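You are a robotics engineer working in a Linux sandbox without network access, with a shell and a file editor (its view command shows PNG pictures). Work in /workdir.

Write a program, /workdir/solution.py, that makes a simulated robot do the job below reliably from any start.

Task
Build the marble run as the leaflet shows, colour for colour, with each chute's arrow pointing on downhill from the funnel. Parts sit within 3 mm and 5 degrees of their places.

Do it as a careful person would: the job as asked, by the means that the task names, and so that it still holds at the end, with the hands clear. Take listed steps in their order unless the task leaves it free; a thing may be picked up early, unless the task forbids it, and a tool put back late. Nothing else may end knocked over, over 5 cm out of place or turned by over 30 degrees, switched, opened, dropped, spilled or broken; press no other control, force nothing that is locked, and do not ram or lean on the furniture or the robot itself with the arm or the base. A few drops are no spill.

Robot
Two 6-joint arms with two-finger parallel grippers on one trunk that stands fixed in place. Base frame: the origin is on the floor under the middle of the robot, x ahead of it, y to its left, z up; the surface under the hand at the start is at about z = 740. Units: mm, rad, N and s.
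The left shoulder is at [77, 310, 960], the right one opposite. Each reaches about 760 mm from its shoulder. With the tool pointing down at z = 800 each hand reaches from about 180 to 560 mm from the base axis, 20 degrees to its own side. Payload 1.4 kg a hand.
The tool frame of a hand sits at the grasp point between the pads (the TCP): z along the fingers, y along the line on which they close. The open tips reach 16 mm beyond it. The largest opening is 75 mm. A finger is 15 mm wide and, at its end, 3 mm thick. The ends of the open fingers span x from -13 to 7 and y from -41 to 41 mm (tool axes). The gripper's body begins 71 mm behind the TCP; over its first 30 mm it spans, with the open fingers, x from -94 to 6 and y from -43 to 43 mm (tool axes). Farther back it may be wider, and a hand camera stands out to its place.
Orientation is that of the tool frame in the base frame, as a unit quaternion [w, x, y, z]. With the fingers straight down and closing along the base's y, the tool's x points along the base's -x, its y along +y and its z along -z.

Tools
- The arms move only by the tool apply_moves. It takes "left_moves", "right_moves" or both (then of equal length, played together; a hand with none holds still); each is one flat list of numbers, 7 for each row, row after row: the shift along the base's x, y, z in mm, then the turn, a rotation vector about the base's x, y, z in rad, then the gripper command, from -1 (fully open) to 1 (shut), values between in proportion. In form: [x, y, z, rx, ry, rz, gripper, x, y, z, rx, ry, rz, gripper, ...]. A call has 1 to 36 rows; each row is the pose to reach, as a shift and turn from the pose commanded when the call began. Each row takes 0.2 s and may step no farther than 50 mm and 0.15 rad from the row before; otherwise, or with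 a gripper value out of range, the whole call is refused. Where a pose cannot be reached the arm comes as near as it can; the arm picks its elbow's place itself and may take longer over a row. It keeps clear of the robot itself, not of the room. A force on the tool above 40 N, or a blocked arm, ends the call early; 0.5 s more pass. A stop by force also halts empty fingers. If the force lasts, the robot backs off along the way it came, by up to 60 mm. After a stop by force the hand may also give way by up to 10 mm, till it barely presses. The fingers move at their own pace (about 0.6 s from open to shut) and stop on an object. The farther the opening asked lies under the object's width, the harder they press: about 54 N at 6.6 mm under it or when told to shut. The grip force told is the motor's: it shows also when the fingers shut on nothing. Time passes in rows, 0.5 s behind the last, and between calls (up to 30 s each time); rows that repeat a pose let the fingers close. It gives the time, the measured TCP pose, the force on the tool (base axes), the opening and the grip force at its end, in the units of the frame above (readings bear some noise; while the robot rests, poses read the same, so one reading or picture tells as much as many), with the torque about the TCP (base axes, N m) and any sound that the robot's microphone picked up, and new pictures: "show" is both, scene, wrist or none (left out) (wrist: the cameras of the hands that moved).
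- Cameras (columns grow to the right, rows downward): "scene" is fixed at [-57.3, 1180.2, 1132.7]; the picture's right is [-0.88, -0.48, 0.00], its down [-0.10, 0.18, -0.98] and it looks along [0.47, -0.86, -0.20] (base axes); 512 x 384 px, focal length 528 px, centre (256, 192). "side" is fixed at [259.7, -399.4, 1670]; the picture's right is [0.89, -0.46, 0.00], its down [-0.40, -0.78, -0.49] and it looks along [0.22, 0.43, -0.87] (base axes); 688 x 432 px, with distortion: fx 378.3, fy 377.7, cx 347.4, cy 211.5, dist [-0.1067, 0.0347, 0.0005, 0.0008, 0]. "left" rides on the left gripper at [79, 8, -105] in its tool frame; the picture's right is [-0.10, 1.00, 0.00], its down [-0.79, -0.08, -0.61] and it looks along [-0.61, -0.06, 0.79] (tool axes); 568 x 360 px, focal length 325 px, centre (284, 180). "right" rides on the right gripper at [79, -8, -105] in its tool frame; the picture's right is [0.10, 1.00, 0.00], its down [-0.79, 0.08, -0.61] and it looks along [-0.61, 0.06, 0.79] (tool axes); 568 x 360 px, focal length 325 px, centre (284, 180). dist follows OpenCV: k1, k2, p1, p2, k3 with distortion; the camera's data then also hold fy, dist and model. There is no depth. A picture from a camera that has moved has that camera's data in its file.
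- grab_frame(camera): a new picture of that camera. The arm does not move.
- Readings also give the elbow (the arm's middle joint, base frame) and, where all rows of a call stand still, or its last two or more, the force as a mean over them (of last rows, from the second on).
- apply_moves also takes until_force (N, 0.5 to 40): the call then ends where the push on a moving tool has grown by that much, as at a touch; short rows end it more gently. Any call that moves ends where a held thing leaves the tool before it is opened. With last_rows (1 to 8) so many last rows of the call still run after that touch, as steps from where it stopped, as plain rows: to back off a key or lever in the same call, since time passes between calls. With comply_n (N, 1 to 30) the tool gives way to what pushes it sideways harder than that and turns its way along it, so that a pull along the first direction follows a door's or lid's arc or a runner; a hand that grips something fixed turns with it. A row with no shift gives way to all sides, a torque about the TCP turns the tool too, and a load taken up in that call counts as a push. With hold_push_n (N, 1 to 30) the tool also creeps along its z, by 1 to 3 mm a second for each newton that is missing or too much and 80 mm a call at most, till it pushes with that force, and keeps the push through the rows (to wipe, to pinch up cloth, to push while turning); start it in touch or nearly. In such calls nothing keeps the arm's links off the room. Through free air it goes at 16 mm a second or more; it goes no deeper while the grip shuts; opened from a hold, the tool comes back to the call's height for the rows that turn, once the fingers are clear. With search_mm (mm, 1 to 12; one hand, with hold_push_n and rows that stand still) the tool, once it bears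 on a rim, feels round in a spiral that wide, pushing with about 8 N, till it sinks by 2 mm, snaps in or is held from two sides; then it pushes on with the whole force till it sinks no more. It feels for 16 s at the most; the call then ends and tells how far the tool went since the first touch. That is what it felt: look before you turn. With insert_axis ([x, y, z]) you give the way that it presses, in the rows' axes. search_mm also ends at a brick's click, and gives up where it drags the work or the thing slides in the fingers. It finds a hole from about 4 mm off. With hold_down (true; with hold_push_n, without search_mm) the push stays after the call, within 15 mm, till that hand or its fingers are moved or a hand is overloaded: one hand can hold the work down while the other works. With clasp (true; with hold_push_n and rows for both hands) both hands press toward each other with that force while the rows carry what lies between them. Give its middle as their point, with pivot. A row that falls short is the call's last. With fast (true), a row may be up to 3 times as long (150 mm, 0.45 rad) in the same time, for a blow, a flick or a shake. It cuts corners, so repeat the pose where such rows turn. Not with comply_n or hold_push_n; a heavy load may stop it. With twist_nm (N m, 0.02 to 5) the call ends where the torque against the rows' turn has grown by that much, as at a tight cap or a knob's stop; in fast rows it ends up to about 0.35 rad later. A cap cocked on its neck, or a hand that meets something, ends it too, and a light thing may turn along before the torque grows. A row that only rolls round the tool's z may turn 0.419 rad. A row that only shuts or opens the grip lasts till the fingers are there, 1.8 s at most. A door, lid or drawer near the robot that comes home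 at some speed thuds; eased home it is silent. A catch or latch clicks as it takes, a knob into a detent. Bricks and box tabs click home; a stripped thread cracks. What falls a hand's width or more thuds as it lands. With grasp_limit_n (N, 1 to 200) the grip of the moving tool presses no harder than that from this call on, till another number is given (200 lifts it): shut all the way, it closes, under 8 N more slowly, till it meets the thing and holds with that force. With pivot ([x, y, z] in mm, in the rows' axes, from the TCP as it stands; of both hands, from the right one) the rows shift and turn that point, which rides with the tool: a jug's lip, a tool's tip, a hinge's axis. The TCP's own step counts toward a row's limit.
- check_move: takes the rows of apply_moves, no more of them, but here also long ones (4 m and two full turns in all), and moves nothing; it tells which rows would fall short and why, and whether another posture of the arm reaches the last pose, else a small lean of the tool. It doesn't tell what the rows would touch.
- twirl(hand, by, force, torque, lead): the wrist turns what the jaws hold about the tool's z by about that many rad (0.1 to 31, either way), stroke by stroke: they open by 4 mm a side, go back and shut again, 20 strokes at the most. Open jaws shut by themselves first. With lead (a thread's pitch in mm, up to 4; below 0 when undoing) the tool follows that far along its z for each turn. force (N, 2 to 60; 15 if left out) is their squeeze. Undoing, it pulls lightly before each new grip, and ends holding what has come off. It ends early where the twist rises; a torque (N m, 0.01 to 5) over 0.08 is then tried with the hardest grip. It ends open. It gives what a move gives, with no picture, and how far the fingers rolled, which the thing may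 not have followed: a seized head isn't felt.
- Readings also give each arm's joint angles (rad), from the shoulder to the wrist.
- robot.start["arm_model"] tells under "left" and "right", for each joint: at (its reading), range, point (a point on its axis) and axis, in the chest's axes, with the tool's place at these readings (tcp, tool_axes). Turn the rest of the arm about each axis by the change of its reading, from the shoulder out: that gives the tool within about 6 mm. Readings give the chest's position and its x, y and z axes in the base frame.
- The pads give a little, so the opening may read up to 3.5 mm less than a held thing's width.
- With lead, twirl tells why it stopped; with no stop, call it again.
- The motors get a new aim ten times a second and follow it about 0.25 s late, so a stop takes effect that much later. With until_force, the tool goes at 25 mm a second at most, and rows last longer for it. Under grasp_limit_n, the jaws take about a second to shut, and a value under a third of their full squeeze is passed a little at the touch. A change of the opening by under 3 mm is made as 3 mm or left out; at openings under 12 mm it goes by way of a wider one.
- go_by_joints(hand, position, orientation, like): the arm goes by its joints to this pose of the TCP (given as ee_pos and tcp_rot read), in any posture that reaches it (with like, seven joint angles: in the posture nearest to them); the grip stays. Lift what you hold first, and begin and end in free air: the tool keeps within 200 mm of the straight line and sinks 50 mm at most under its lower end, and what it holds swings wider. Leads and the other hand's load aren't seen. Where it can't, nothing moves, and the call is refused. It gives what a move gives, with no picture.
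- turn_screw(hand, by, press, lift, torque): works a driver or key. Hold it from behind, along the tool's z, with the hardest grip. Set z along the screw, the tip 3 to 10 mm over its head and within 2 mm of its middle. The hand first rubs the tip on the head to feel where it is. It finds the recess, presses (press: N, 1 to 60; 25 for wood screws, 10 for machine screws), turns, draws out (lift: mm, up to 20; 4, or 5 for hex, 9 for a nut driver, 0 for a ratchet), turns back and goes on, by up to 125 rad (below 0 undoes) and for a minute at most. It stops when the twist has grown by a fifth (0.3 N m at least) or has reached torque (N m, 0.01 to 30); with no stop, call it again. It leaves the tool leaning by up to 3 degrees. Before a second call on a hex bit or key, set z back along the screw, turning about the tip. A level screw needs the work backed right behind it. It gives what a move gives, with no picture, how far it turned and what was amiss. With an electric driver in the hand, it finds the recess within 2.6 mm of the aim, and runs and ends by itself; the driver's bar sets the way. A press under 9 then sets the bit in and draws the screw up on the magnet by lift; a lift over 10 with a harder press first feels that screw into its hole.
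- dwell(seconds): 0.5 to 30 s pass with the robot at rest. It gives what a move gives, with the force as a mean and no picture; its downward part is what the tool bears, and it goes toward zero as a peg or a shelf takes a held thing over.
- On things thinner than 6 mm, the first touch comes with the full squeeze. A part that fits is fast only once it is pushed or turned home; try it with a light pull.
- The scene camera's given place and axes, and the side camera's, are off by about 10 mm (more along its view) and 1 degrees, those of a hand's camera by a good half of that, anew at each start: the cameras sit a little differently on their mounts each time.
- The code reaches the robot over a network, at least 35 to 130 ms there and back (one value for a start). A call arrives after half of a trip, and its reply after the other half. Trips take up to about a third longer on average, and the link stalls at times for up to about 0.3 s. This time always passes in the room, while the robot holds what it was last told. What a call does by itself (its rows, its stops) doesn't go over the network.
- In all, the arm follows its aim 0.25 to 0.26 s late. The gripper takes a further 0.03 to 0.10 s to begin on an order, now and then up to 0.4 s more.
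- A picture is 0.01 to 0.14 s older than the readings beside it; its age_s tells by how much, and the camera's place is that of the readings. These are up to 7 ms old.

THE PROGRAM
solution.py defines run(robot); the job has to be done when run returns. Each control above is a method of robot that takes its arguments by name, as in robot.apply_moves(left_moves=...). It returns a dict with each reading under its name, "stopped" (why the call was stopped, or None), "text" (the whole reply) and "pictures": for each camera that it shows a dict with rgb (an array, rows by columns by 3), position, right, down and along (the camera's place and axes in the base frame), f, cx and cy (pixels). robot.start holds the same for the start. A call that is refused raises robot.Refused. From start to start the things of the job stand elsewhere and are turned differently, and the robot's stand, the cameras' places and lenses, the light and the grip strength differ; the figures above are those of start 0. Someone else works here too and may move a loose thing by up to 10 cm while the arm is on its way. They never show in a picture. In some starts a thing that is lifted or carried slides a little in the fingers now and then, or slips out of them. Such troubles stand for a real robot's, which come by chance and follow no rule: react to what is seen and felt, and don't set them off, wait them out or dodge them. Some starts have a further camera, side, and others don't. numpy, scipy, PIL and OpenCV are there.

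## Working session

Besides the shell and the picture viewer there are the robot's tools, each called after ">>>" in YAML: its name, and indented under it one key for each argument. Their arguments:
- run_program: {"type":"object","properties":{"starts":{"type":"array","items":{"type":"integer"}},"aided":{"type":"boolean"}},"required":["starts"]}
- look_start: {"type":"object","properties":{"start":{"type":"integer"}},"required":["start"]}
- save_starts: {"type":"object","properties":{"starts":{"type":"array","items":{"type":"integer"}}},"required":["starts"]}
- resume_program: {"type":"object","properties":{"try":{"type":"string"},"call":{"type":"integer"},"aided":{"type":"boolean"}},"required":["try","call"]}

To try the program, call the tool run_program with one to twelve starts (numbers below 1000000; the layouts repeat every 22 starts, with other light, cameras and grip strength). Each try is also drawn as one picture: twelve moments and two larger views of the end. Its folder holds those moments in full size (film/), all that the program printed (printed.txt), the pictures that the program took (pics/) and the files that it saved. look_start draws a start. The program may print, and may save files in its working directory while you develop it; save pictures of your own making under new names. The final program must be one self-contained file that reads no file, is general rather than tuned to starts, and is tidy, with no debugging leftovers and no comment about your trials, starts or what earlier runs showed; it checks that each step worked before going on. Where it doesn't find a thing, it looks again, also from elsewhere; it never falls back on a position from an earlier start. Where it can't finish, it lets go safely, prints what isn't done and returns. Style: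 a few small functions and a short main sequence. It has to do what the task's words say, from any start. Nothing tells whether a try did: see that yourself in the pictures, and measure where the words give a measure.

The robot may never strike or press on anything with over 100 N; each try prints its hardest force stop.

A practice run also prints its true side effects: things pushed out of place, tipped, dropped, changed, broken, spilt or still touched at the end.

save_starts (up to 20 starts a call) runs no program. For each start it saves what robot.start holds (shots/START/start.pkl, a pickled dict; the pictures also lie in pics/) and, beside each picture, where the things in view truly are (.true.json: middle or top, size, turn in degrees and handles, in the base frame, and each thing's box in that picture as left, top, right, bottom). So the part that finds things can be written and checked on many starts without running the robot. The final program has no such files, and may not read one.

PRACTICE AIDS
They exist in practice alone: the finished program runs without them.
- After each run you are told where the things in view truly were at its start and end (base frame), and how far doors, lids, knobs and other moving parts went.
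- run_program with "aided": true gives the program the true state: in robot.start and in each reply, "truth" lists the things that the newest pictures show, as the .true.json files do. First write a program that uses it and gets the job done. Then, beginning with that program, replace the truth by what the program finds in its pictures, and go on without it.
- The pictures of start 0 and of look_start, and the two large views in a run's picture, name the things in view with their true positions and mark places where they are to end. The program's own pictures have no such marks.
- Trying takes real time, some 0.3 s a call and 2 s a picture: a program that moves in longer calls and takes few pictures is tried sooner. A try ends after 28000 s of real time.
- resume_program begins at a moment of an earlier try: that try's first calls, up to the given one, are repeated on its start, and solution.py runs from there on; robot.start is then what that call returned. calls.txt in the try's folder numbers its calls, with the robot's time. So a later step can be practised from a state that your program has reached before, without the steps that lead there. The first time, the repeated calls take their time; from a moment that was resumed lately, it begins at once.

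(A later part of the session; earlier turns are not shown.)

>>> run_program:
  starts: [1118,2001,2002,2003,2004,2005,2006,2007]
  aided: true

```text
start 1118: the program ran to its end; ended at 812 s after 466 calls; force stops 0; side effects: none; picture: runs/036_start1118/film.png
truly, at the start (base frame, mm): marble run base middle [604.0, 16.0, 755.0], turned -86.0 degrees; red column middle [409.0, 70.0, 769.0], turned -72.0 degrees; red column middle [683.0, -131.0, 769.0], turned -75.0 degrees; red column middle [431.0, 180.0, 769.0], turned -105.0 degrees; blue column middle [433.0, -149.0, 769.0], turned -126.0 degrees; blue column middle [554.0, 320.0, 769.0], turned -58.0 degrees; yellow column middle [506.0, -366.0, 769.0], turned -57.0 degrees; green column middle [552.0, 168.0, 769.0], turned -74.0 degrees; orange chute middle [625.0, 217.0, 769.0], turned -85.0 degrees; purple chute middle [537.0, -239.0, 769.0], turned 99.0 degrees; teal chute middle [608.0, -175.0, 769.0], turned -84.0 degrees; yellow funnel middle [731.0, 199.0, 768.0], turned -90.0 degrees; pink turret middle [414.0, -227.0, 768.0], turned -93.0 degrees; pink turret middle [508.0, 249.0, 768.0], turned -88.0 degrees; pink turret middle [665.0, -301.0, 768.0], turned -114.0 degrees
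truly, at the end (base frame, mm): marble run base middle [573.0, 17.0, 755.0], turned -95.0 degrees; red column middle [633.0, 67.0, 837.0], turned -61.0 degrees; red column middle [632.0, 67.0, 885.0], turned -56.0 degrees; red column middle [632.0, 66.0, 789.0], turned -113.0 degrees; blue column middle [623.0, -43.0, 789.0], turned -105.0 degrees; blue column middle [623.0, -43.0, 837.0], turned -75.0 degrees; yellow column middle [514.0, -33.0, 789.0], turned -22.0 degrees; green column middle [523.0, 76.0, 789.0], turned -95.0 degrees; orange chute middle [627.0, 13.0, 933.0], turned -95.0 degrees; purple chute middle [568.0, -37.0, 885.0], turned 175.0 degrees; teal chute middle [518.0, 21.0, 837.0], turned 85.0 degrees; yellow funnel middle [633.0, 68.0, 980.0], turned -95.0 degrees; pink turret middle [622.0, -42.0, 980.0], turned -64.0 degrees; pink turret middle [524.0, 76.0, 884.0], turned -115.0 degrees; pink turret middle [513.0, -32.0, 932.0], turned -89.0 degrees
Trouble: stopped in row 2 (left hand): the force on the tool changed by as much as was asked; the commanded pose now lies on the row's line, as far along as the tool got
calls 466 robot time 811.8 real 613 cpu 93

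start 2001: the program ran to its end; ended at 796 s after 437 calls; force stops 0; side effects: none; picture: runs/036_start2001/film.png
truly, at the start (base frame, mm): marble run base middle [586.0, -17.0, 755.0], turned -82.0 degrees; red column middle [413.0, 65.0, 769.0], turned -88.0 degrees; red column middle [731.0, -120.0, 769.0], turned -108.0 degrees; red column middle [515.0, 329.0, 769.0], turned -117.0 degrees; blue column middle [456.0, -166.0, 769.0], turned -55.0 degrees; blue column middle [451.0, 203.0, 769.0], turned -91.0 degrees; yellow column middle [478.0, -376.0, 769.0], turned -72.0 degrees; green column middle [540.0, 129.0, 769.0], turned -92.0 degrees; orange chute middle [616.0, 203.0, 769.0], turned -93.0 degrees; purple chute middle [532.0, -241.0, 769.0], turned 92.0 degrees; teal chute middle [607.0, -254.0, 769.0], turned -79.0 degrees; yellow funnel middle [713.0, 239.0, 768.0], turned -118.0 degrees; pink turret middle [460.0, -257.0, 768.0], turned -61.0 degrees; pink turret middle [517.0, 252.0, 768.0], turned -67.0 degrees; pink turret middle [744.0, -191.0, 768.0], turned -60.0 degrees
truly, at the end (base frame, mm): marble run base middle [560.0, -7.0, 755.0], turned -78.0 degrees; red column middle [602.0, 57.0, 837.0], turned -74.0 degrees; red column middle [602.0, 57.0, 885.0], turned -89.0 degrees; red column middle [602.0, 58.0, 789.0], turned -135.0 degrees; blue column middle [625.0, -50.0, 789.0], turned -46.0 degrees; blue column middle [625.0, -50.0, 837.0], turned -115.0 degrees; yellow column middle [518.0, -73.0, 789.0], turned -25.0 degrees; green column middle [494.0, 35.0, 789.0], turned -105.0 degrees; orange chute middle [614.0, 4.0, 933.0], turned -77.0 degrees; purple chute middle [571.0, -61.0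, 885.0], turned -168.0 degrees; teal chute middle [506.0, -19.0, 837.0], turned 102.0 degrees; yellow funnel middle [601.0, 58.0, 980.0], turned -137.0 degrees; pink turret middle [517.0, -73.0, 932.0], turned -35.0 degrees; pink turret middle [494.0, 35.0, 884.0], turned -90.0 degrees; pink turret middle [626.0, -50.0, 980.0], turned -46.0 degrees
Trouble: the yellow column is not where it was
Trouble: stopped in row 2 (right hand): the force on the tool changed by as much as was asked; the commanded pose now lies on the row's line, as far along as the tool got
calls 437 robot time 796.3 real 577 cpu 85

start 2002: the program ran to its end; ended at 746 s after 423 calls; force stops 0; side effects: none; picture: runs/036_start2002/film.png
truly, at the start (base frame, mm): marble run base middle [574.0, 42.0, 755.0], turned -95.0 degrees; red column middle [483.0, 208.0, 769.0], turned -56.0 degrees; red column middle [692.0, -102.0, 769.0], turned -77.0 degrees; red column middle [470.0, 402.0, 769.0], turned -125.0 degrees; blue column middle [470.0, -121.0, 769.0], turned -103.0 degrees; blue column middle [417.0, 285.0, 769.0], turned -98.0 degrees; yellow column middle [468.0, -290.0, 769.0], turned -98.0 degrees; green column middle [554.0, 213.0, 769.0], turned -90.0 degrees; orange chute middle [615.0, 252.0, 769.0], turned -82.0 degrees; purple chute middle [548.0, -204.0, 769.0], turned 96.0 degrees; teal chute middle [619.0, -158.0, 769.0], turned -82.0 degrees; yellow funnel middle [713.0, 284.0, 768.0], turned -110.0 degrees; pink turret middle [478.0, -214.0, 768.0], turned -77.0 degrees; pink turret middle [493.0, 284.0, 768.0], turned -65.0 degrees; pink turret middle [740.0, -203.0, 768.0], turned -61.0 degrees
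truly, at the end (base frame, mm): marble run base middle [549.0, 46.0, 755.0], turned -103.0 degrees; red column middle [615.0, 86.0, 789.0], turned -71.0 degrees; red column middle [615.0, 87.0, 885.0], turned -26.0 degrees; red column middle [615.0, 87.0, 837.0], turned -168.0 degrees; blue column middle [590.0, -21.0, 789.0], turned -104.0 degrees; blue column middle [591.0, -20.0, 837.0], turned -132.0 degrees; yellow column middle [484.0, 4.0, 789.0], turned -74.0 degrees; green column middle [509.0, 112.0, 789.0], turned -109.0 degrees; orange chute middle [603.0, 34.0, 933.0], turned -102.0 degrees; purple chute middle [537.0, -8.0, 885.0], turned 167.0 degrees; teal chute middle [497.0, 58.0, 837.0], turned 77.0 degrees; yellow funnel middle [615.0, 88.0, 980.0], turned -128.0 degrees; pink turret middle [484.0, 5.0, 932.0], turned -56.0 degrees; pink turret middle [510.0, 112.0, 884.0], turned -72.0 degrees; pink turret middle [592.0, -20.0, 980.0], turned -44.0 degrees
Trouble: stopped in row 1 (left hand): the force on the tool changed by as much as was asked; the commanded pose now lies on the row's line, as far along as the tool got
calls 423 robot time 746.2 real 588 cpu 82

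start 2003: the program ran to its end; ended at 1484 s after 716 calls; force stops 0; side effects: none; picture: runs/036_start2003/film.png
truly, at the start (base frame, mm): marble run base middle [603.0, 48.0, 755.0], turned -114.0 degrees; red column middle [425.0, 99.0, 769.0], turned -64.0 degrees; red column middle [737.0, -120.0, 769.0], turned -89.0 degrees; red column middle [486.0, 360.0, 769.0], turned -85.0 degrees; blue column middle [421.0, -101.0, 769.0], turned -92.0 degrees; blue column middle [465.0, 286.0, 769.0], turned -95.0 degrees; yellow column middle [489.0, -332.0, 769.0], turned -76.0 degrees; green column middle [521.0, 218.0, 769.0], turned -110.0 degrees; orange chute middle [609.0, 301.0, 769.0], turned -85.0 degrees; purple chute middle [533.0, -220.0, 769.0], turned 93.0 degrees; teal chute middle [628.0, -184.0, 769.0], turned -95.0 degrees; yellow funnel middle [730.0, 249.0, 768.0], turned -73.0 degrees; pink turret middle [456.0, -238.0, 768.0], turned -73.0 degrees; pink turret middle [541.0, 281.0, 768.0], turned -86.0 degrees; pink turret middle [733.0, -198.0, 768.0], turned -93.0 degrees
truly, at the end (base frame, mm): marble run base middle [556.0, 6.0, 755.0], turned -108.0 degrees; red column middle [625.0, 42.0, 789.0], turned -45.0 degrees; red column middle [624.0, 42.0, 885.0], turned -64.0 degrees; red column middle [625.0, 42.0, 837.0], turned -101.0 degrees; blue column middle [591.0, -62.0, 789.0], turned -88.0 degrees; blue column middle [590.0, -62.0, 837.0], turned -119.0 degrees; yellow column middle [486.0, -29.0, 789.0], turned -71.0 degrees; green column middle [521.0, 76.0, 789.0], turned 114.0 degrees; orange chute middle [607.0, -10.0, 933.0], turned -108.0 degrees; purple chute middle [538.0, -45.0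, 885.0], turned 162.0 degrees; teal chute middle [503.0, 24.0, 837.0], turned 72.0 degrees; yellow funnel middle [625.0, 42.0, 980.0], turned -87.0 degrees; pink turret middle [485.0, -28.0, 932.0], turned -56.0 degrees; pink turret middle [521.0, 76.0, 884.0], turned -105.0 degrees; pink turret middle [590.0, -62.0, 980.0], turned -82.0 degrees
Trouble: the hand does not get to the green column
Trouble: stopped in row 1 (left hand): the force on the tool changed by as much as was asked; the commanded pose now lies on the row's line, as far along as the tool got
Trouble: the green column is not where it was
Trouble: the yellow column is not where it was
Trouble: the yellow column is not where it was
calls 716 robot time 1483.5 real 1064 cpu 230

start 2004: the program ran to its end; ended at 779 s after 433 calls; force stops 0; side effects: none; picture: runs/036_start2004/film.png
truly, at the start (base frame, mm): marble run base middle [609.0, 53.0, 755.0], turned -110.0 degrees; red column middle [435.0, 122.0, 769.0], turned -104.0 degrees; red column middle [689.0, -108.0, 769.0], turned -60.0 degrees; red column middle [450.0, 395.0, 769.0], turned -114.0 degrees; blue column middle [435.0, -33.0, 769.0], turned -84.0 degrees; blue column middle [467.0, 295.0, 769.0], turned -60.0 degrees; yellow column middle [456.0, -271.0, 769.0], turned -71.0 degrees; green column middle [495.0, 223.0, 769.0], turned -94.0 degrees; orange chute middle [603.0, 276.0, 769.0], turned -96.0 degrees; purple chute middle [517.0, -174.0, 769.0], turned 90.0 degrees; teal chute middle [581.0, -213.0, 769.0], turned -86.0 degrees; yellow funnel middle [694.0, 280.0, 768.0], turned -102.0 degrees; pink turret middle [414.0, -136.0, 768.0], turned -96.0 degrees; pink turret middle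 [417.0, 204.0, 768.0], turned -78.0 degrees; pink turret middle [747.0, -218.0, 768.0], turned -120.0 degrees
truly, at the end (base frame, mm): marble run base middle [578.0, 49.0, 755.0], turned -114.0 degrees; red column middle [651.0, 77.0, 789.0], turned -110.0 degrees; red column middle [651.0, 77.0, 885.0], turned -54.0 degrees; red column middle [650.0, 77.0, 837.0], turned -139.0 degrees; blue column middle [607.0, -24.0, 837.0], turned -103.0 degrees; blue column middle [607.0, -24.0, 789.0], turned -88.0 degrees; yellow column middle [506.0, 21.0, 789.0], turned -43.0 degrees; green column middle [550.0, 121.0, 789.0], turned -106.0 degrees; orange chute middle [630.0, 26.0, 933.0], turned -114.0 degrees; purple chute middle [557.0, -2.0, 885.0], turned 156.0 degrees; teal chute middle [528.0, 71.0, 837.0], turned 66.0 degrees; yellow funnel middle [652.0, 77.0, 980.0], turned -117.0 degrees; pink turret middle [551.0, 121.0, 884.0], turned -66.0 degrees; pink turret middle [507.0, 20.0, 932.0], turned -85.0 degrees; pink turret middle [608.0, -24.0, 980.0], turned -106.0 degrees
Trouble: stopped in row 1 (left hand): the force on the tool changed by as much as was asked; the commanded pose now lies on the row's line, as far along as the tool got
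calls 433 robot time 779.0 real 614 cpu 85

start 2005: the program ran to its end; ended at 689 s after 389 calls; force stops 0; side effects: none; picture: runs/036_start2005/film.png
truly, at the start (base frame, mm): marble run base middle [571.0, 51.0, 755.0], turned -91.0 degrees; red column middle [484.0, 225.0, 769.0], turned -100.0 degrees; red column middle [723.0, 21.0, 769.0], turned -65.0 degrees; red column middle [539.0, 400.0, 769.0], turned -111.0 degrees; blue column middle [499.0, -85.0, 769.0], turned -78.0 degrees; blue column middle [476.0, 289.0, 769.0], turned -106.0 degrees; yellow column middle [515.0, -310.0, 769.0], turned -68.0 degrees; green column middle [544.0, 223.0, 769.0], turned -101.0 degrees; orange chute middle [612.0, 307.0, 769.0], turned -99.0 degrees; purple chute middle [534.0, -196.0, 769.0], turned 84.0 degrees; teal chute middle [600.0, -210.0, 769.0], turned -87.0 degrees; yellow funnel middle [723.0, 270.0, 768.0], turned -76.0 degrees; pink turret middle [406.0, -162.0, 768.0], turned -94.0 degrees; pink turret middle [540.0, 290.0, 768.0], turned -90.0 degrees; pink turret middle [701.0, -218.0, 768.0], turned -92.0 degrees
truly, at the end (base frame, mm): marble run base middle [539.0, 51.0, 755.0], turned -99.0 degrees; red column middle [601.0, 97.0, 885.0], turned -108.0 degrees; red column middle [601.0, 97.0, 789.0], turned -75.0 degrees; red column middle [600.0, 97.0, 837.0], turned -151.0 degrees; blue column middle [585.0, -11.0, 789.0], turned -67.0 degrees; blue column middle [585.0, -11.0, 837.0], turned -135.0 degrees; yellow column middle [476.0, 6.0, 789.0], turned -37.0 degrees; green column middle [493.0, 114.0, 789.0], turned -111.0 degrees; orange chute middle [593.0, 42.0, 933.0], turned -98.0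 degrees; purple chute middle [531.0, -3.0, 885.0], turned 171.0 degrees; teal chute middle [484.0, 59.0, 837.0], turned 81.0 degrees; yellow funnel middle [601.0, 96.0, 980.0], turned -99.0 degrees; pink turret middle [476.0, 5.0, 932.0], turned -74.0 degrees; pink turret middle [493.0, 114.0, 884.0], turned -103.0 degrees; pink turret middle [586.0, -12.0, 980.0], turned -68.0 degrees
Trouble: stopped in row 1 (left hand): the force on the tool changed by as much as was asked; the commanded pose now lies on the row's line, as far along as the tool got
calls 389 robot time 689.1 real 509 cpu 76

start 2006: the program ran to its end; ended at 752 s after 428 calls; force stops 0; side effects: none; picture: runs/036_start2006/film.png
truly, at the start (base frame, mm): marble run base middle [569.0, 44.0, 755.0], turned -79.0 degrees; red column middle [452.0, 227.0, 769.0], turned -123.0 degrees; red column middle [602.0, -103.0, 769.0], turned -88.0 degrees; red column middle [494.0, 396.0, 769.0], turned -77.0 degrees; blue column middle [462.0, -115.0, 769.0], turned -82.0 degrees; blue column middle [413.0, 320.0, 769.0], turned -89.0 degrees; yellow column middle [478.0, -271.0, 769.0], turned -68.0 degrees; green column middle [550.0, 204.0, 769.0], turned -82.0 degrees; orange chute middle [605.0, 328.0, 769.0], turned -87.0 degrees; purple chute middle [539.0, -180.0, 769.0], turned 88.0 degrees; teal chute middle [618.0, -225.0, 769.0], turned -92.0 degrees; yellow funnel middle [685.0, 271.0, 768.0], turned -96.0 degrees; pink turret middle [465.0, -183.0, 768.0], turned -73.0 degrees; pink turret middle [535.0, 320.0, 768.0], turned -66.0 degrees; pink turret middle [724.0, -227.0, 768.0], turned -60.0 degrees
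truly, at the end (base frame, mm): marble run base middle [536.0, 39.0, 755.0], turned -89.0 degrees; red column middle [589.0, 95.0, 885.0], turned -133.0 degrees; red column middle [588.0, 95.0, 837.0], turned -69.0 degrees; red column middle [589.0, 95.0, 789.0], turned -119.0 degrees; blue column middle [592.0, -14.0, 789.0], turned -90.0 degrees; blue column middle [592.0, -14.0, 837.0], turned -120.0 degrees; yellow column middle [482.0, -17.0, 789.0], turned -46.0 degrees; green column middle [479.0, 93.0, 789.0], turned -103.0 degrees; orange chute middle [591.0, 40.0, 933.0], turned -88.0 degrees; purple chute middle [537.0, -16.0, 885.0], turned -179.0 degrees; teal chute middle [481.0, 38.0, 837.0], turned 91.0 degrees; yellow funnel middle [589.0, 95.0, 980.0], turned -114.0 degrees; pink turret middle [483.0, -17.0, 932.0], turned -49.0 degrees; pink turret middle [480.0, 93.0, 884.0], turned -97.0 degrees; pink turret middle [593.0, -15.0, 980.0], turned -42.0 degrees
Trouble: stopped in row 1 (right hand): the force on the tool changed by as much as was asked; the commanded pose now lies on the row's line, as far along as the tool got
Trouble: the purple chute is not where it was
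calls 428 robot time 751.5 real 558 cpu 79

start 2007: the program ran to its end; ended at 753 s after 410 calls; force stops 0; side effects: none; picture: runs/036_start2007/film.png
truly, at the start (base frame, mm): marble run base middle [592.0, -7.0, 755.0], turned -94.0 degrees; red column middle [421.0, 116.0, 769.0], turned -84.0 degrees; red column middle [684.0, -181.0, 769.0], turned -117.0 degrees; red column middle [517.0, 318.0, 769.0], turned -105.0 degrees; blue column middle [414.0, -55.0, 769.0], turned -85.0 degrees; blue column middle [454.0, 284.0, 769.0], turned -115.0 degrees; yellow column middle [409.0, -307.0, 769.0], turned -94.0 degrees; green column middle [500.0, 152.0, 769.0], turned -76.0 degrees; orange chute middle [616.0, 219.0, 769.0], turned -98.0 degrees; purple chute middle [533.0, -231.0, 769.0], turned 83.0 degrees; teal chute middle [609.0, -198.0, 769.0], turned -92.0 degrees; yellow funnel middle [709.0, 202.0, 768.0], turned -71.0 degrees; pink turret middle [445.0, -242.0, 768.0], turned -64.0 degrees; pink turret middle [501.0, 219.0, 768.0], turned -81.0 degrees; pink turret middle [683.0, -248.0, 768.0], turned -75.0 degrees
truly, at the end (base frame, mm): marble run base middle [560.0, -8.0, 755.0], turned -85.0 degrees; red column middle [610.0, 51.0, 789.0], turned -65.0 degrees; red column middle [608.0, 51.0, 885.0], turned -91.0 degrees; red column middle [609.0, 50.0, 837.0], turned -125.0 degrees; blue column middle [619.0, -58.0, 789.0], turned -89.0 degrees; blue column middle [619.0, -58.0, 837.0], turned -134.0 degrees; yellow column middle [510.0, -68.0, 789.0], turned -55.0 degrees; green column middle [500.0, 42.0, 789.0], turned -85.0 degrees; orange chute middle [614.0, -4.0, 933.0], turned -84.0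 degrees; purple chute middle [565.0, -63.0, 885.0], turned -175.0 degrees; teal chute middle [505.0, -14.0, 837.0], turned 95.0 degrees; yellow funnel middle [607.0, 51.0, 980.0], turned -80.0 degrees; pink turret middle [510.0, -68.0, 932.0], turned -49.0 degrees; pink turret middle [500.0, 40.0, 884.0], turned -103.0 degrees; pink turret middle [620.0, -58.0, 980.0], turned -57.0 degrees
Trouble: stopped in row 1 (left hand): the force on the tool changed by as much as was asked; the commanded pose now lies on the row's line, as far along as the tool got
calls 410 robot time 753.1 real 557 cpu 79
```

```bash
cd /workdir; ls; wc -l src/*.py; cat runs/036_start2003/ev.txt | head -250
```

```text
__pycache__
dev
final_v8.py
pics
runs
shots
solution.py
src
src_v1
src_v2
src_v3
src_v4
src_v5
src_v6
src_v7
src_v8
src_v9
start0
tmp
  320 src/a_geometry.py
  798 src/b_vision.py
  406 src/c_planning.py
  200 src/d_arm.py
  354 src/e_main.py
 2078 total
    move 18 rows [  -1.1 -297.5   17.2] err [ 1.4 -1.3 -0.7] bend 1.38
    move 23 rows [ 132.4 -376.8   53.7] err [-3.2 -0.6 -0.8] bend 0.56
  look 1 (call 6) l 1.1s corr [ 3.1  3.7 -3.2] 2.5deg +white base(607,35,740) +blue column(421,-108,740) +pink turret(454,-247,739) +purple chute(532,-230,739) +yellow column(486,-344,739)
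    move 16 rows [-59.7 236.1  24.5] err [ 0.2 -0.8  0.2] bend 1.23
  look 2 (call 8) l 0.5s corr [ 0.9 -4.3 -0.5] 0.3deg +blue column(471,278,740) +green column(525,209,740) +pink turret(733,-211,739) +red column(427,91,739) +red column(492,350,739) +red column(738,-132,739)
    move 11 rows [-45.2 139.1 -29.6] err [-0.3  0.5  1.8] bend 1.40
    move 22 rows [103.  375.3  10. ] err [14.1 11.1  0.7] bend 0.54
  look 3 (call 12) r 0.6s corr [  5.5 -18.7  -5.9] 6.8deg +orange chute(613,294,739) +pink turret(545,275,740) +teal chute(629,-190,740) ~white base(606,36,740)>white base(606,42,740) ~pink turret(454,-247,739)>pink turret(456,-243,739) ~purple chute(531,-229,739)>purple chute(534,-225,739) ~yellow column(485,-344,739)>yellow column(489,-340,739) ~green column(525,209,740)>green column(525,213,740) ~pink turret(733,-211,739)>pink turret(734,-204,740) ~red column(492,350,739)>red column(490,354,739) ~red column(738,-132,739)>red column(739,-127,739)
    move 16 rows [ -79.  -231.3   26.1] err [ 0.7 -0.1 -0.3] bend 1.26
  look 4 (call 14) r 0.4s corr [0.1 3.9 1.8] 0.6deg +yellow funnel(733,241,740) ~yellow column(489,-340,739)>yellow column(490,-335,740)
errors [12.1  0.  -3.2  0.  -0.1  0.   2.3 -1.3  0.2] [23.4  1.  -4.  -0.3 -0.1  0.   5.6 -1.3 -3. ] 15
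PLAN t37 call 14 red column(428,94,739) left cost 10 pitch 50 z 37 to [679.7  70.4 760.3] (('red',), 0) margins 0.56 0.63
    move 12 rows [ -45.  -138.1  -31.6] err [-2.3  0.2  0.5] bend 1.45
    move 28 rows [ 120.5 -339.5 -172.1] err [ 0.3 -1.  -0.4] bend 2.18
  look 5 (call 18) l 0.2s corr [ 1.7  3.3 -0.5] 0.5deg
    move 8 rows [ -2.1  -1.8 -50. ] err [-0.3  0.7 -0.6] bend 2.22
  look 6 (call 20) l 0.2s corr [ 0.4 -0.1  0.2] 0.1deg ?white base a7380 v0.56 f0.77 s0.56
   homed 0.7 [-0.2 -0.6 -0.3]
    move 3 rows [ 0.  0. 18.] err [ 1.3 -0.5  0.3] bend 2.21
  look 7 (call 23) l 0.2s corr [-0.6  0.1 -0.7] 0.1deg held s1.00 chg 1.2mm 0.2deg viserr [-1.1 -1.7 -0.1]
   picked gap 34.5
    move 28 rows [250.2 -25.7  34.9] err [-0.3  0.7  0.7] bend 0.84
  look 8 (call 25) l 0.1s corr [-2.5 -5.  -1. ] 0.4deg held s1.00 chg 0.2mm 0.1deg viserr [ 0.2 -1.1 -0.2]
    move 3 rows [ -0.3   5.7 -14.7] err [-0.3  0.  -2.3] bend 0.87
  look 9 (call 27) l 0.2s corr [ 0.4  0.4 -0.2] 0.1deg held s0.99 chg 0.2mm 0.0deg viserr [-0.8 -0.4 -0.7]
   homed 0.7 [-0.5  0.2  0.2 -0.2  0.1  0. ]
    move 3 rows [-1.8  0.7 -8.2] err [ 0.3 -1.6  3.1] bend 0.87
    move 3 rows [  3.2   0.2 -10.7] err [ 1.4 -0.1  1.8] bend 0.85
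  look 10 (call 30) l 0.2s corr [ 0.   0.1 -0.3] 0.1deg held s0.98 chg 0.5mm 0.4deg viserr [ 0.4 -1.2 -1.3]
  look 11 (call 32) l 0.2s corr [ 0.1 -0.2  0.1] 0.0deg ~red column(679,70,760)>red column(679,70,759)
    move 6 rows [ 0.  -0.  40.2] err [ 0.3 -0.7 -0.6] bend 0.80
   CARRIED red column(679,70,759) seated [-0.2 -0.1 -1. ]
PLAN t76 call 33 blue column(423,-104,739) right cost 10 pitch 45 z 38 to [635.3 -30.3 760.4] (('blue',), 0) margins 0.56 0.70
    move 27 rows [-369.7  362.3  162.5] err [0.2 1.2 0.4] bend 1.41
    move 27 rows [ 116.   327.5 -169.8] err [ 1.  -0.8 -0.8] bend 2.17
  look 12 (call 37) r 0.3s corr [-0.9 -7.  -1.8] 0.4deg
    move 8 rows [  0.    6.2 -48.3] err [-1.3  0.3  0.3] bend 2.21
  look 13 (call 39) r 0.2s corr [ 0.  -0.4  0.4] 0.2deg ?white base a1884 v0.28 f0.75 s0.39
   homed 1.4 [ 1.1  0.2 -0.8]
    move 4 rows [ 0. -0. 18.] err [-0.6 -0.6 -0.8] bend 2.21
  look 14 (call 42) r 0.2s corr [-0.6  0.2 -1.2] 0.1deg ?white base a3480 v0.50 f0.80 s0.58 held s1.00 chg 0.4mm 0.1deg viserr [ 0.7 -1.9 -0.4]
   picked gap 34.1
    move 26 rows [213.6  77.   36.1] err [ 0.9 -0.7  2.1] bend 0.95
  look 15 (call 44) r 0.2s corr [-3.2  2.6  0.7] 0.2deg held s0.98 chg 0.1mm 0.1deg viserr [ 0.9 -1.1 -0.5]
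    move 3 rows [ -0.7  -3.5 -16.6] err [ 0.6 -0.1 -0.7] bend 0.98
  look 16 (call 46) r 0.2s corr [-0.3 -0.   0.3] 0.1deg held s0.97 chg 0.3mm 0.2deg viserr [ 1.  -1.7 -0.5]
   homed 0.6 [ 0.2  0.6 -0.2 -0.1  0.   0. ]
    move 4 rows [ -2.3  -1.2 -10.4] err [0.9 1.6 2.9] bend 0.98
    move 3 rows [  3.4   0.7 -10.6] err [-0.1  0.2  1.5] bend 0.96
  look 17 (call 49) r 0.2s corr [ 0.3 -0.3  0.1] 0.1deg held s1.00 chg 0.8mm 0.1deg viserr [ 2.7 -1.9 -0.3]
  look 18 (call 51) r 0.2s corr [ 0.7 -0.  -0.4] 0.1deg ~blue column(635,-30,760)>blue column(635,-30,759)
    move 6 rows [ 0.  0. 39.] err [ 0.4  0.3 -2.3] bend 0.90
   CARRIED blue column(635,-30,759) seated [ 0.5 -0.1 -1. ]
PLAN t117 call 52 yellow column(492,-336,740) right cost 9 pitch 38 z 39 to [535.1  13.9 760.7] (('yellow',), 0) margins 0.77 1.02
    move 23 rows [-144.8 -304.    -5.5] err [-0.   0.1 -1.7] bend 1.96
  look 19 (call 55) r 0.2s corr [4.5 2.4 1.6] 0.7deg
    move 8 rows [ -6.5  -2.5 -50.8] err [ 0.7 -1.7 -0.4] bend 2.03
  look 20 (call 57) r 0.2s corr [0.1 0.  0.6] 0.0deg
    move 2 rows [-1.   1.5 -0.6] err [0.8 0.4 1.1] bend 2.03
  look 21 (call 59) r 0.2s corr [-0.  -0.7 -0.6] 0.1deg
   homed 1.1 [-0.8  0.6 -0.5]
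    move 4 rows [-0.  0. 18.] err [-0.1  0.1 -1.5] bend 2.02
  look 22 (call 62) r 0.2s corr [-0.5  0.4 -1.4] 0.2deg held s0.98 chg 0.4mm 0.1deg viserr [ 2.2 -5.1  0.2]
   picked gap 35.0
    move 25 rows [ 46.5 348.5  37. ] err [-1.1  0.9 -0.4] bend 1.22
  look 23 (call 64) r 0.2s corr [-1.3 -4.2 -0.6] 0.7deg held s0.97 chg 0.8mm 0.0deg viserr [ 2.  -1.2 -0.4]
    move 3 rows [ -0.1   1.8 -13.6] err [-0.5  1.3 -1.3] bend 1.25
  look 24 (call 66) r 0.2s corr [ 0.2 -0.  -0. ] 0.1deg held s0.97 chg 0.2mm 0.1deg viserr [ 1.6 -1.6  0. ]
   homed 0.7 [-0.1 -0.6  0.2 -0.1 -0.2  0. ]
    move 4 rows [-2.1 -1.5 -9. ] err [0.6 0.8 3.1] bend 1.25
    move 3 rows [  3.    1.1 -10.7] err [-0.3 -0.5  1.1] bend 1.25
  look 25 (call 69) r 0.2s corr [-0.3  0.6  0.3] 0.1deg held s0.98 chg 0.8mm 0.4deg viserr [ 1.4 -1.8 -0.7]
  look 26 (call 71) r 0.2s corr [ 0.5  0.3 -0. ] 0.0deg ~yellow column(535,14,760)>yellow column(535,14,759)
    move 6 rows [ 0.  -0.  39.7] err [-0.  -0.3 -1. ] bend 1.19
   CARRIED yellow column(535,14,759) seated [ 0.4 -0.3 -1.4]
PLAN t151 call 72 green column(526,213,740) left cost 9 pitch 31 z 51 to [580.1 115.1 760.7] (('green',), 0) margins 1.17 0.92
    move 26 rows [-224.5 -445.6  160.8] err [ 0.2 -0.5  0.2] bend 1.45
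    move 21 rows [ 216.6 -221.5 -169.7] err [-1.  -1.   1.1] bend 1.55
  look 27 (call 76) l 0.2s corr [2.2 2.6 1.6] 0.6deg
    move 6 rows [ -1.8  -2.  -41.7] err [ 1.  -1.1  1.5] bend 1.60
  look 28 (call 78) l 0.2s corr [0.  0.  0.3] 0.1deg
    move 2 rows [-1.1  1.  -2.8] err [-0.2  0.2  0.2] bend 1.60
  look 29 (call 80) l 0.2s corr [ 0.2 -0.3 -0.2] 0.1deg
   homed 0.4 [-0.   0.4  0.1]
    move 3 rows [ 0.  0. 18.] err [-0.   0.5 -1.2] bend 1.58
  look 30 (call 83) l 0.2s corr [-0.5 -0.6 -1. ] 0.2deg held s1.00 chg 0.3mm 0.5deg viserr [ 0.3 -0.1 -0.7]
   picked gap 34.1
    move 16 rows [ 56.  -94.5  36.4] err [-1.1 -0.2 -0.4] bend 1.07
  look 31 (call 85) l 0.2s corr [0.3 2.8 0.2] 0.3deg held s0.99 chg 0.8mm 0.2deg viserr [-1.1 -0.7 -0.8]
    move 3 rows [ -2.4  -1.7 -14.3] err [-1.7  1.2 -0.5] bend 1.11
  look 32 (call 87) l 0.2s corr [-0.2 -0.4  0.2] 0.1deg held s1.00 chg 0.3mm 0.3deg viserr [-0.3 -0.9 -0.4]
    move 2 rows [ 2.4 -1.3  1. ] err [ 1.7  2.  -0.1] bend 1.12
    move 2 rows [-1.6 -1.2 -0.4] err [-0.   0.2  0. ] bend 1.12
  look 33 (call 90) l 0.2s corr [-1.  -2.1 -0.3] 0.3deg held s0.99 chg 0.1mm 0.2deg viserr [-0.5 -1.4 -0.3]
    move 2 rows [ 0.4  1.1 -0. ] err [-0.1 -0.4 -0.1] bend 1.12
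  look 34 (call 92) l 0.2s corr [0.1 0.3 0.1] 0.1deg held s0.99 chg 0.1mm 0.1deg viserr [-0.9 -0.8 -0.4]
   homed 0.3 [ 0.1  0.2 -0.  -0.1  0.1  0. ]
    move 4 rows [ -2.6   1.  -10.5] err [0.7 0.6 2.7] bend 1.12
    move 3 rows [  3.5  -1.6 -10.4] err [-0.  -0.7  0.8] bend 1.11
  look 35 (call 95) l 0.2s corr [-0.2 -0.5  0.7] 0.0deg held s1.00 chg 0.5mm 0.2deg viserr [-0.3 -1.7 -0.1]
  look 36 (call 97) l 0.2s corr [ 0.  -0.1 -0.1] 0.1deg ~green column(579,115,760)>green column(580,115,759)
    move 5 rows [ 0.   0.  27.8] err [-0.9 -0.3  0. ] bend 1.07
   CARRIED green column(580,115,759) seated [-0.1 -0.3 -0.9]
PLAN t194 call 98 blue column(470,280,740) left cost 11 pitch 52 z 37 to [636.3 -30.2 808.2] (('blue',), 1) margins 0.48 0.61
    move 26 rows [-108.2  163.   -10.8] err [-1.7  0.2 -0.6] bend 2.28
  look 37 (call 101) l 0.2s corr [ 1.5 -2.   0.6] 0.4deg ?white base a7651 v0.39 f0.85 s0.56
    move 8 rows [ -0.7   2.5 -51.1] err [-0.9 -0.4 -1.6] bend 2.31
  look 38 (call 103) l 0.2s corr [-0.   1.   0.4] 0.2deg ?white base a5583 v0.47 f0.73 s0.51
   homed 0.9 [ 0.8 -0.3  0.2]
    move 3 rows [-0.  0. 18.] err [-0.4  0.6  0.8] bend 2.31
  look 39 (call 106) l 0.2s corr [-0.4 -0.2 -0.7] 0.2deg ?white base a6161 v0.46 f0.78 s0.52 held s1.00 chg 0.5mm 0.1deg viserr [-1.  -0.3 -0.9]
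   picked gap 34.8
    move 31 rows [ 168.5 -309.1   82.1] err [ 0.3 -1.6 -1.3] bend 0.79
  look 40 (call 108) l 0.2s corr [ 2.8  3.3 -1.8] 0.4deg held s0.99 chg 0.2mm 0.2deg viserr [ 0.4 -0.9 -0.8]
    move 3 rows [ -3.1  -1.5 -12.2] err [ 0.9 -0.5  4.8] bend 0.82
  look 41 (call 110) l 0.1s corr [-0.6 -0.1 -0.1] 0.1deg held s0.98 chg 0.0mm 0.0deg viserr [ 0.2 -0.2 -0.7]
   homed 0.4 [ 0.   0.3  0.1 -0.1  0.2  0. ]
    move 6 rows [ -2.1   1.3 -15.1] err [0.4 0.5 0.7] bend 0.82
    move 3 rows [ 0.5 -0.7 -8.3] err [-0.  -0.4  0.7] bend 0.82
  look 42 (call 113) l 0.2s corr [-0.1 -0.7  0.3] 0.2deg held s0.98 chg 1.3mm 0.2deg viserr [ 0.6 -0.7 -0.9]
  look 43 (call 115) l 0.2s corr [-0.8 -0.5 -0.1] 0.1deg ~blue column(635,-30,808)>blue column(635,-29,806) ?red column a187 v0.00 f0.12 s0.00
    move 6 rows [ 0.   0.  40.7] err [ 1.4 -0.2  1.3] bend 0.73
   CARRIED blue column(635,-29,806) seated [-0.6  0.2 -1.4]
PLAN t228 call 116 red column(490,355,740) left cost 10 pitch 52 z 37 to [680.5  69.2 808.1] (('red',), 1) margins 0.57 0.63
    move 33 rows [-146.4  381.6  -57.9] err [-0.2  0.8 -0. ] bend 2.19
  look 44 (call 119) l 0.1s corr [-0.5 -2.3  1.9] 0.5deg
    move 8 rows [  0.6   1.6 -52.8] err [-0.8  0.7 -0.3] bend 2.21
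  look 45 (call 121) l 0.1s corr [ 0.9 -0.2  0.1] 0.2deg
   homed 0.6 [-0.  -0.3 -0.5]
    move 4 rows [ 0.  0. 18.] err [-0.1 -1.6 -0.9] bend 2.21
  look 46 (call 124) l 0.1s corr [-0.4  0.8 -1. ] 0.1deg held s1.00 chg 0.7mm 0.2deg viserr [ 2.3 -1.6 -1. ]
   picked gap 34.5
    move 28 rows [ 190.8 -282.8   84.1] err [-0.3 -0.3 -2.5] bend 0.84
  look 47 (call 126) l 0.2s corr [-0.1  2.2 -0.6] 0.4deg held s0.97 chg 2.5mm 0.1deg viserr [ 1.1  0.  -0.5]
    move 2 rows [ 0.9 -1.4 -7.5] err [-0.7  0.8 -1.7] bend 0.86
  look 48 (call 128) l 0.1s corr [-0.1 -0.1  0.3] 0.2deg held s0.96 chg 0.5mm 0.1deg viserr [ 1.  -0.1 -0.3]
    move 2 rows [ 1.2 -0.5  1.1] err [0.4 1.6 0.6] bend 0.86
    move 2 rows [-0.4 -1.   0. ] err [-0.4  0.4  0. ] bend 0.86
    move 2 rows [ 0.8 -0.6  0.8] err [-0.5  1.1 -0.8] bend 0.86
    move 2 rows [ 0.7 -0.9  0.8] err [0.6 0.1 0.4] bend 0.86
  look 49 (call 133) l 0.1s corr [-0.7 -1.5 -0.8] 0.2deg held s0.93 chg 0.6mm 0.3deg viserr [ 0.8  0.1 -0. ]
    move 2 rows [-0.8  1.5 -1.1] err [0.4 0.2 0.2] bend 0.86
  look 50 (call 135) l 0.2s corr [-0.1 -0.3 -0.2] 0.1deg held s0.96 chg 0.1mm 0.0deg viserr [ 1.1  0.8 -0.2]
   homed 0.5 [-0.3  0.3  0.1 -0.2  0.   0. ]
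    move 4 rows [ -1.6   0.6 -10.6] err [-0.1 -0.5  2.7] bend 0.86
    move 3 rows [  0.9   0.  -10.3] err [-0.9 -0.2  0.6] bend 0.87
  look 51 (call 138) l 0.1s corr [0.5 0.4 1. ] 0.1deg held s0.92 chg 1.5mm 0.2deg viserr [ 0.8 -0.4 -0.5]
  look 52 (call 140) l 0.2s corr [ 0.2 -0.2  0.3] 0.1deg ~red column(679,71,808)>red column(679,71,807)
    move 6 rows [ 0.  -0.  37.2] err [ 0.7 -0.4 -0.1] bend 0.80
   CARRIED red column(679,71,807) seated [ 0.1 -0.4 -1. ]
PLAN t272 call 141 yellow column(535,13,760) left cost -16 pitch 31 z 51 to [495.2  13.5 760.5] None margins 0.89 1.13
    move 15 rows [-145.1  -56.3  -33.7] err [-0.9 -0.   1.8] bend 1.05
  look 53 (call 144) l 0.2s corr [0.2 1.8 0.9] 0.7deg
    move 6 rows [  0.6  -0.6 -41.7] err [-0.5  1.4  0.4] bend 1.12
  look 54 (call 146) l 0.2s corr [-0.6 -1.  -0.2] 0.1deg
   homed 1.3 [ 0.8 -0.5 -0.8]
    move 3 rows [-13.3   0.    0. ] err [ 5.3 -0.2  2.9] bend 1.20
  look 55 (call 149) l 0.3s corr [ 0.4  0.9 -1.1] 0.1deg
    move 4 rows [-18.9  -0.7  -1.7] err [ 5.4 -0.2  2.9] bend 1.27
  look 56 (call 151) l 0.2s corr [ 0.2  0.3 -0.1] 0.1deg
    move 5 rows [-19.1  -0.1  -3. ] err [ 7.3 -0.8  4. ] bend 1.33
  look 57 (call 153) l 0.2s corr [0.  0.  0.1] 0.0deg ?yellow column a12066 v1.00 f0.99 s0.56
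  look 58 (call 155) l 0.2s corr [ 0.1 -0.2  0. ] 0.1deg
    move 4 rows [ 0.   0.  24.2] err [0.3 0.7 0.7] bend 1.29
   TOWED white base(577,37,740) yaw -117 strain 638
PLAN t295 call 156 teal chute(631,-189,740) right cost 10 pitch 27 z 53 to [460. -60. 740.] None margins 0.67 1.07
    move 25 rows [-189.2  417.5  159.4] err [-1.1 -0.5  0.2] bend 1.43
    move 22 rows [ 318.5  189.6 -168.8] err [0.3 0.5 0.2] bend 0.93
  look 59 (call 160) r 0.2s corr [ 0.6 -0.4  1.6] 0.6deg
    move 6 rows [ -0.2  -0.2 -38.4] err [ 1.5 -1.1 -0. ] bend 0.98
  look 60 (call 162) r 0.2s corr [0.2 0.9 0. ] 0.2deg
   homed 1.7 [-1.6 -0.3 -0.5]
   arrow 567
    move 3 rows [ 0.  0. 18.] err [-3.3 -0.9 -4.6] bend 0.96
  look 61 (call 165) r 0.2s corr [-0.7  0.1 -2.5] 0.2deg held s0.97 chg 0.5mm 0.6deg viserr [ 3.1 -1.  -0.3]
   picked gap 34.1
    move 23 rows [-113.9  152.9   41.9] err [ 0.3  1.2 -1.1] bend 1.30
  look 62 (call 167) r 0.2s corr [ 1.4 -3.9  2.1] 0.6deg held s0.98 chg 0.2mm 0.3deg viserr [ 0.3 -1.6  0.2]
    move 5 rows [ -1.6   2.6 -31. ] err [ 0.7 -0.8 -0. ] bend 1.36
  look 63 (call 169) r 0.2s corr [ 0.6  0.4 -0.6] 0.1deg held s1.00 chg 0.1mm 0.1deg viserr [-0.3 -0.8 -1.2]
    move 5 rows [ -1.    0.5 -22.3] err [ 1.2 -0.9  0.8] bend 1.39
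  look 64 (call 171) r 0.2s corr [-0.4  0.7  0.2] 0.1deg held s0.94 chg 0.3mm 0.5deg viserr [-0.5 -1.1 -0.4]
  look 65 (call 173) r 0.3s corr [-0.3 -0.   0.1] 0.2deg
    move 4 rows [ 0.   0.  25.5] err [ 0.3  0.5 -1.6] bend 1.35
   CARRIED teal chute(460,-60,739) staged 
PLAN t333 call 174 teal chute(460,-60,739) left cost 10 pitch 27 z 53 to [529.9  61.4 808.1] (('yellow', 'green'), 1) margins 0.98 0.73
    move 23 rows [-199.6 -342.8  181.7] err [-1.7  0.1  0. ] bend 1.44
    move 26 rows [ 109.7 -460.3 -168.1] err [ 0.3 -0.4  1.1] bend 1.26
  look 66 (call 178) l 0.2s corr [ 1.5 -1.3  0.2] 0.3deg
    move 6 rows [ -1.6   1.9 -38.2] err [1.5 0.9 0.5] bend 1.33
  look 67 (call 180) l 0.2s corr [-1.  -2.2 -0.4] 0.3deg
    move 2 rows [-0.3  1.9 -0.5] err [-1.1  1.1 -0. ] bend 1.33
    move 2 rows [ 1.2 -1.   0.3] err [ 0.  -0.4  0.9] bend 1.32
  look 68 (call 183) l 0.2s corr [-0.3  0.2 -0.5] 0.1deg
   homed 0.8 [ 0.1  0.  -0.8]
   arrow 850
    move 3 rows [ 0. -0. 18.] err [-2.6  1.8 -2.3] bend 1.31
  look 69 (call 186) l 0.2s corr [ 0.3  0.4 -0.4] 0.1deg held s1.00 chg 0.8mm 0.6deg viserr [-1.1 -1.3  0.1]
   picked gap 34.1
    move 26 rows [ 87.6  36.1 114.6] err [-1.6  0.1 -1.8] bend 0.70
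  look 70 (call 188) l 0.7s corr [-3.3 -1.6  0.8] 0.6deg held s0.97 chg 40.4mm 29.8deg
    move 17 rows [-2.1 -0.4  7.5] err [-2.6 -0.9 -3.5] bend 1.30
  look 71 (call 190) l 0.2s corr [3.  2.4 1.5] 0.5deg held s0.97 chg 0.3mm 0.5deg viserr [-0.6  0.9  0.9]
    move 4 rows [ -0.4  -0.9 -27. ] err [-1.3 -0.3  0. ] bend 1.37
  look 72 (call 192) l 0.2s corr [-0.   0.5 -0.3] 0.2deg held s0.96 chg 0.3mm 0.3deg viserr [-0.8  1.   0.6]
    move 3 rows [  2.4  -1.4 -14.8] err [-0.7  1.1 -2. ] bend 1.40
  look 73 (call 194) l 0.2s corr [-0.7 -0.4 -0.1] 0.2deg held s0.94 chg 0.2mm 0.0deg viserr [-1.5  0.1  0.4]
    move 2 rows [ 1.4 -0.5  1.3] err [ 0.  -0.4  0.1] bend 1.40
  look 74 (call 196) l 0.2s corr [-0.2  0.  -0.4] 0.1deg held s0.93 chg 0.0mm 0.1deg viserr [-1.6  0.6  0.3]
   homed 0.8 [ 0.1  0.4  0.1 -0.2  0.5  0.2]
    move 4 rows [ -1.1   1.2 -10. ] err [-0.7  0.4 -0.9] bend 1.40
    move 2 rows [ 0.4 -0.1 -6.4] err [ 0.7 -1.2  1.3] bend 1.40
  look 75 (call 199) l 0.2s corr [0.4 0.3 0.5] 0.1deg ?yellow column a2417 v0.21 f0.05 s0.00 held s0.89 chg 0.8mm 0.9deg viserr [-0.4  0.7  0.7]
  look 76 (call 201) l 1.1s corr [0.1 0.2 0.1] 0.1deg -teal chute(528,61,808) ?yellow column a2459 v0.33 f0.00 s0.19 ?green column a3054 v0.33 f0.28 s0.13 ?yellow funnel a2027 v0.55 f0.30 s0.39
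    move 4 rows [ 0.   0.  18.9] err [ 0.2 -0.9 -0.2] bend 1.37
   CARRIED teal chute(528,61,806) NOT SEATED [-0.1 -0.3 -1.7]
    move 19 rows [-31.2 167.4 121. ] err [-0.6 -0.2  1. ] bend 0.94
  look 77 (call 205) l 1.0s corr [-3.4 -1.1 -1.2] 0.6deg ?yellow column a2244 v1.00 f0.03 s0.00 ?green column a1945 v1.00 f0.56 s0.17
    move 14 rows [-166.3 -138.6   13.8] err [ 0.6 -3.2 -3.8] bend 0.85
  look 78 (call 207) l 0.9s corr [0.8 0.3 0.6] 0.2deg ?yellow column a1488 v1.00 f0.02 s0.00 ?green column a2119 v1.00 f0.67 s0.39
    move 9 rows [104.   36.9 -14.4] err [-0.6 -0.1  0. ] bend 0.64
  look 79 (call 209) l 0.4s corr [-1.  -1.2 -0. ] 0.1deg ?yellow column a1593 v1.00 f0.02 s0.00 ?green column a1873 v1.00 f0.68 s0.32
    move 15 rows [-43.4 230.6  20.4] err [0.5 0.8 0.7] bend 1.22
  look 80 (call 211) l 0.9s corr [-0.7  0.6  1.7] 0.5deg ?yellow column a1542 v0.99 f0.02 s0.03 ?green column a1215 v1.00 f0.61 s0.21
    move 11 rows [-44.1 132.9 -32.2] err [0.  1.1 1.2] bend 1.40
    move 18 rows [157.3 258.   10. ] err [ 0.6 -1.4 -0.8] bend 0.96
  look 81 (call 215) r 1.9s corr [-1.4  1.4  0.6] 0.4deg ?yellow column a1867 v1.00 f0.07 s0.00 ?green column a1343 v1.00 f0.35 s0.16
    move 14 rows [-181.2  125.5   19.3] err [2.3 4.3 0.8] bend 0.89
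  look 82 (call 217) r 1.6s corr [ 0.8 -0.1 -0.4] 0.4deg ?yellow column a1150 v1.00 f0.17 s0.00 ?green column a841 v1.00 f0.54 s0.38
    move 10 rows [106.6 -29.7 -19.9] err [ 4.3 -0.2  0.4] bend 0.68
  look 83 (call 219) r 0.5s corr [-1.3  1.7 -0.7] 0.3deg ?yellow column a897 v0.88 f0.13 s0.00
    move 15 rows [ -43.8 -227.7   20. ] err [ 0.2 -1.7  1.8] bend 1.24
  look 84 (call 221) r 0.7s corr [4.  0.3 2.4] 0.4deg ?yellow column a1308 v1.00 f0.15 s0.00 ?green column a1094 v1.00 f0.45 s0.56
    move 12 rows [ -48.6 -132.9  -34.1] err [-0.9 -0.9 -2.1] bend 1.47
    move 11 rows [117.1 -23.2  -1.2] err [0.1 0.7 1.1] bend 0.88
  look 85 (call 224) l 0.1s corr [ 0.7  1.8 -1.6] 0.2deg
    move 14 rows [ -42.2 -215.   -13. ] err [-0.4 -2.7 -0.7] bend 0.98
  look 86 (call 226) l 1.0s corr [2.9 0.5 0.8] 0.0deg ?yellow column a1479 v1.00 f0.02 s0.05
    move 10 rows [120.9  35.3  -6.7] err [3.7 1.  1.6] bend 0.64
  look 87 (call 228) l 0.9s corr [-2.8 -1.9 -1.6] 0.5deg ?yellow column a2866 v0.88 f0.03 s0.00 ?green column a2665 v1.00 f0.58 s0.19
    move 13 rows [ -99.1 -168.9   70.2] err [-0.2  0.7 -0.6] bend 0.81
  look 88 (call 230) l 0.3s corr [2.2 1.  0.7] 0.4deg ?yellow column a1357 v0.69 f0.00 s0.00 ?green column a476 v0.12 f0.44 s0.40
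    move 21 rows [-102.6  369.5  -51.7] err [-2.   0.   1.6] bend 1.41
    move 11 rows [118.3  22.8   2.3] err [-0.1 -0.7 -0.9] bend 0.98
  look 89 (call 233) r 0.2s corr [-0.6 -2.   0.4] 0.4deg
    move 14 rows [-57.9 209.9  -7.4] err [ 7.6  2.5 -5.7] bend 1.05
  look 90 (call 235) r 0.4s corr [ 1.8 -1.2 -1.8] 0.3deg ?yellow column a1348 v1.00 f0.14 s0.00 ?green column a998 v0.94 f0.42 s0.41
    move 10 rows [131.2 -29.6  -4.8] err [ 1.4 -1.1  1.9] bend 0.72
  look 91 (call 237) r 0.7s corr [-3.9  2.6 -1.5] 0.7deg ?yellow column a2608 v1.00 f0.01 s0.00
    move 13 rows [-95.7 168.4  69.7] err [ 0.  -0.3 -0.7] bend 0.86
```

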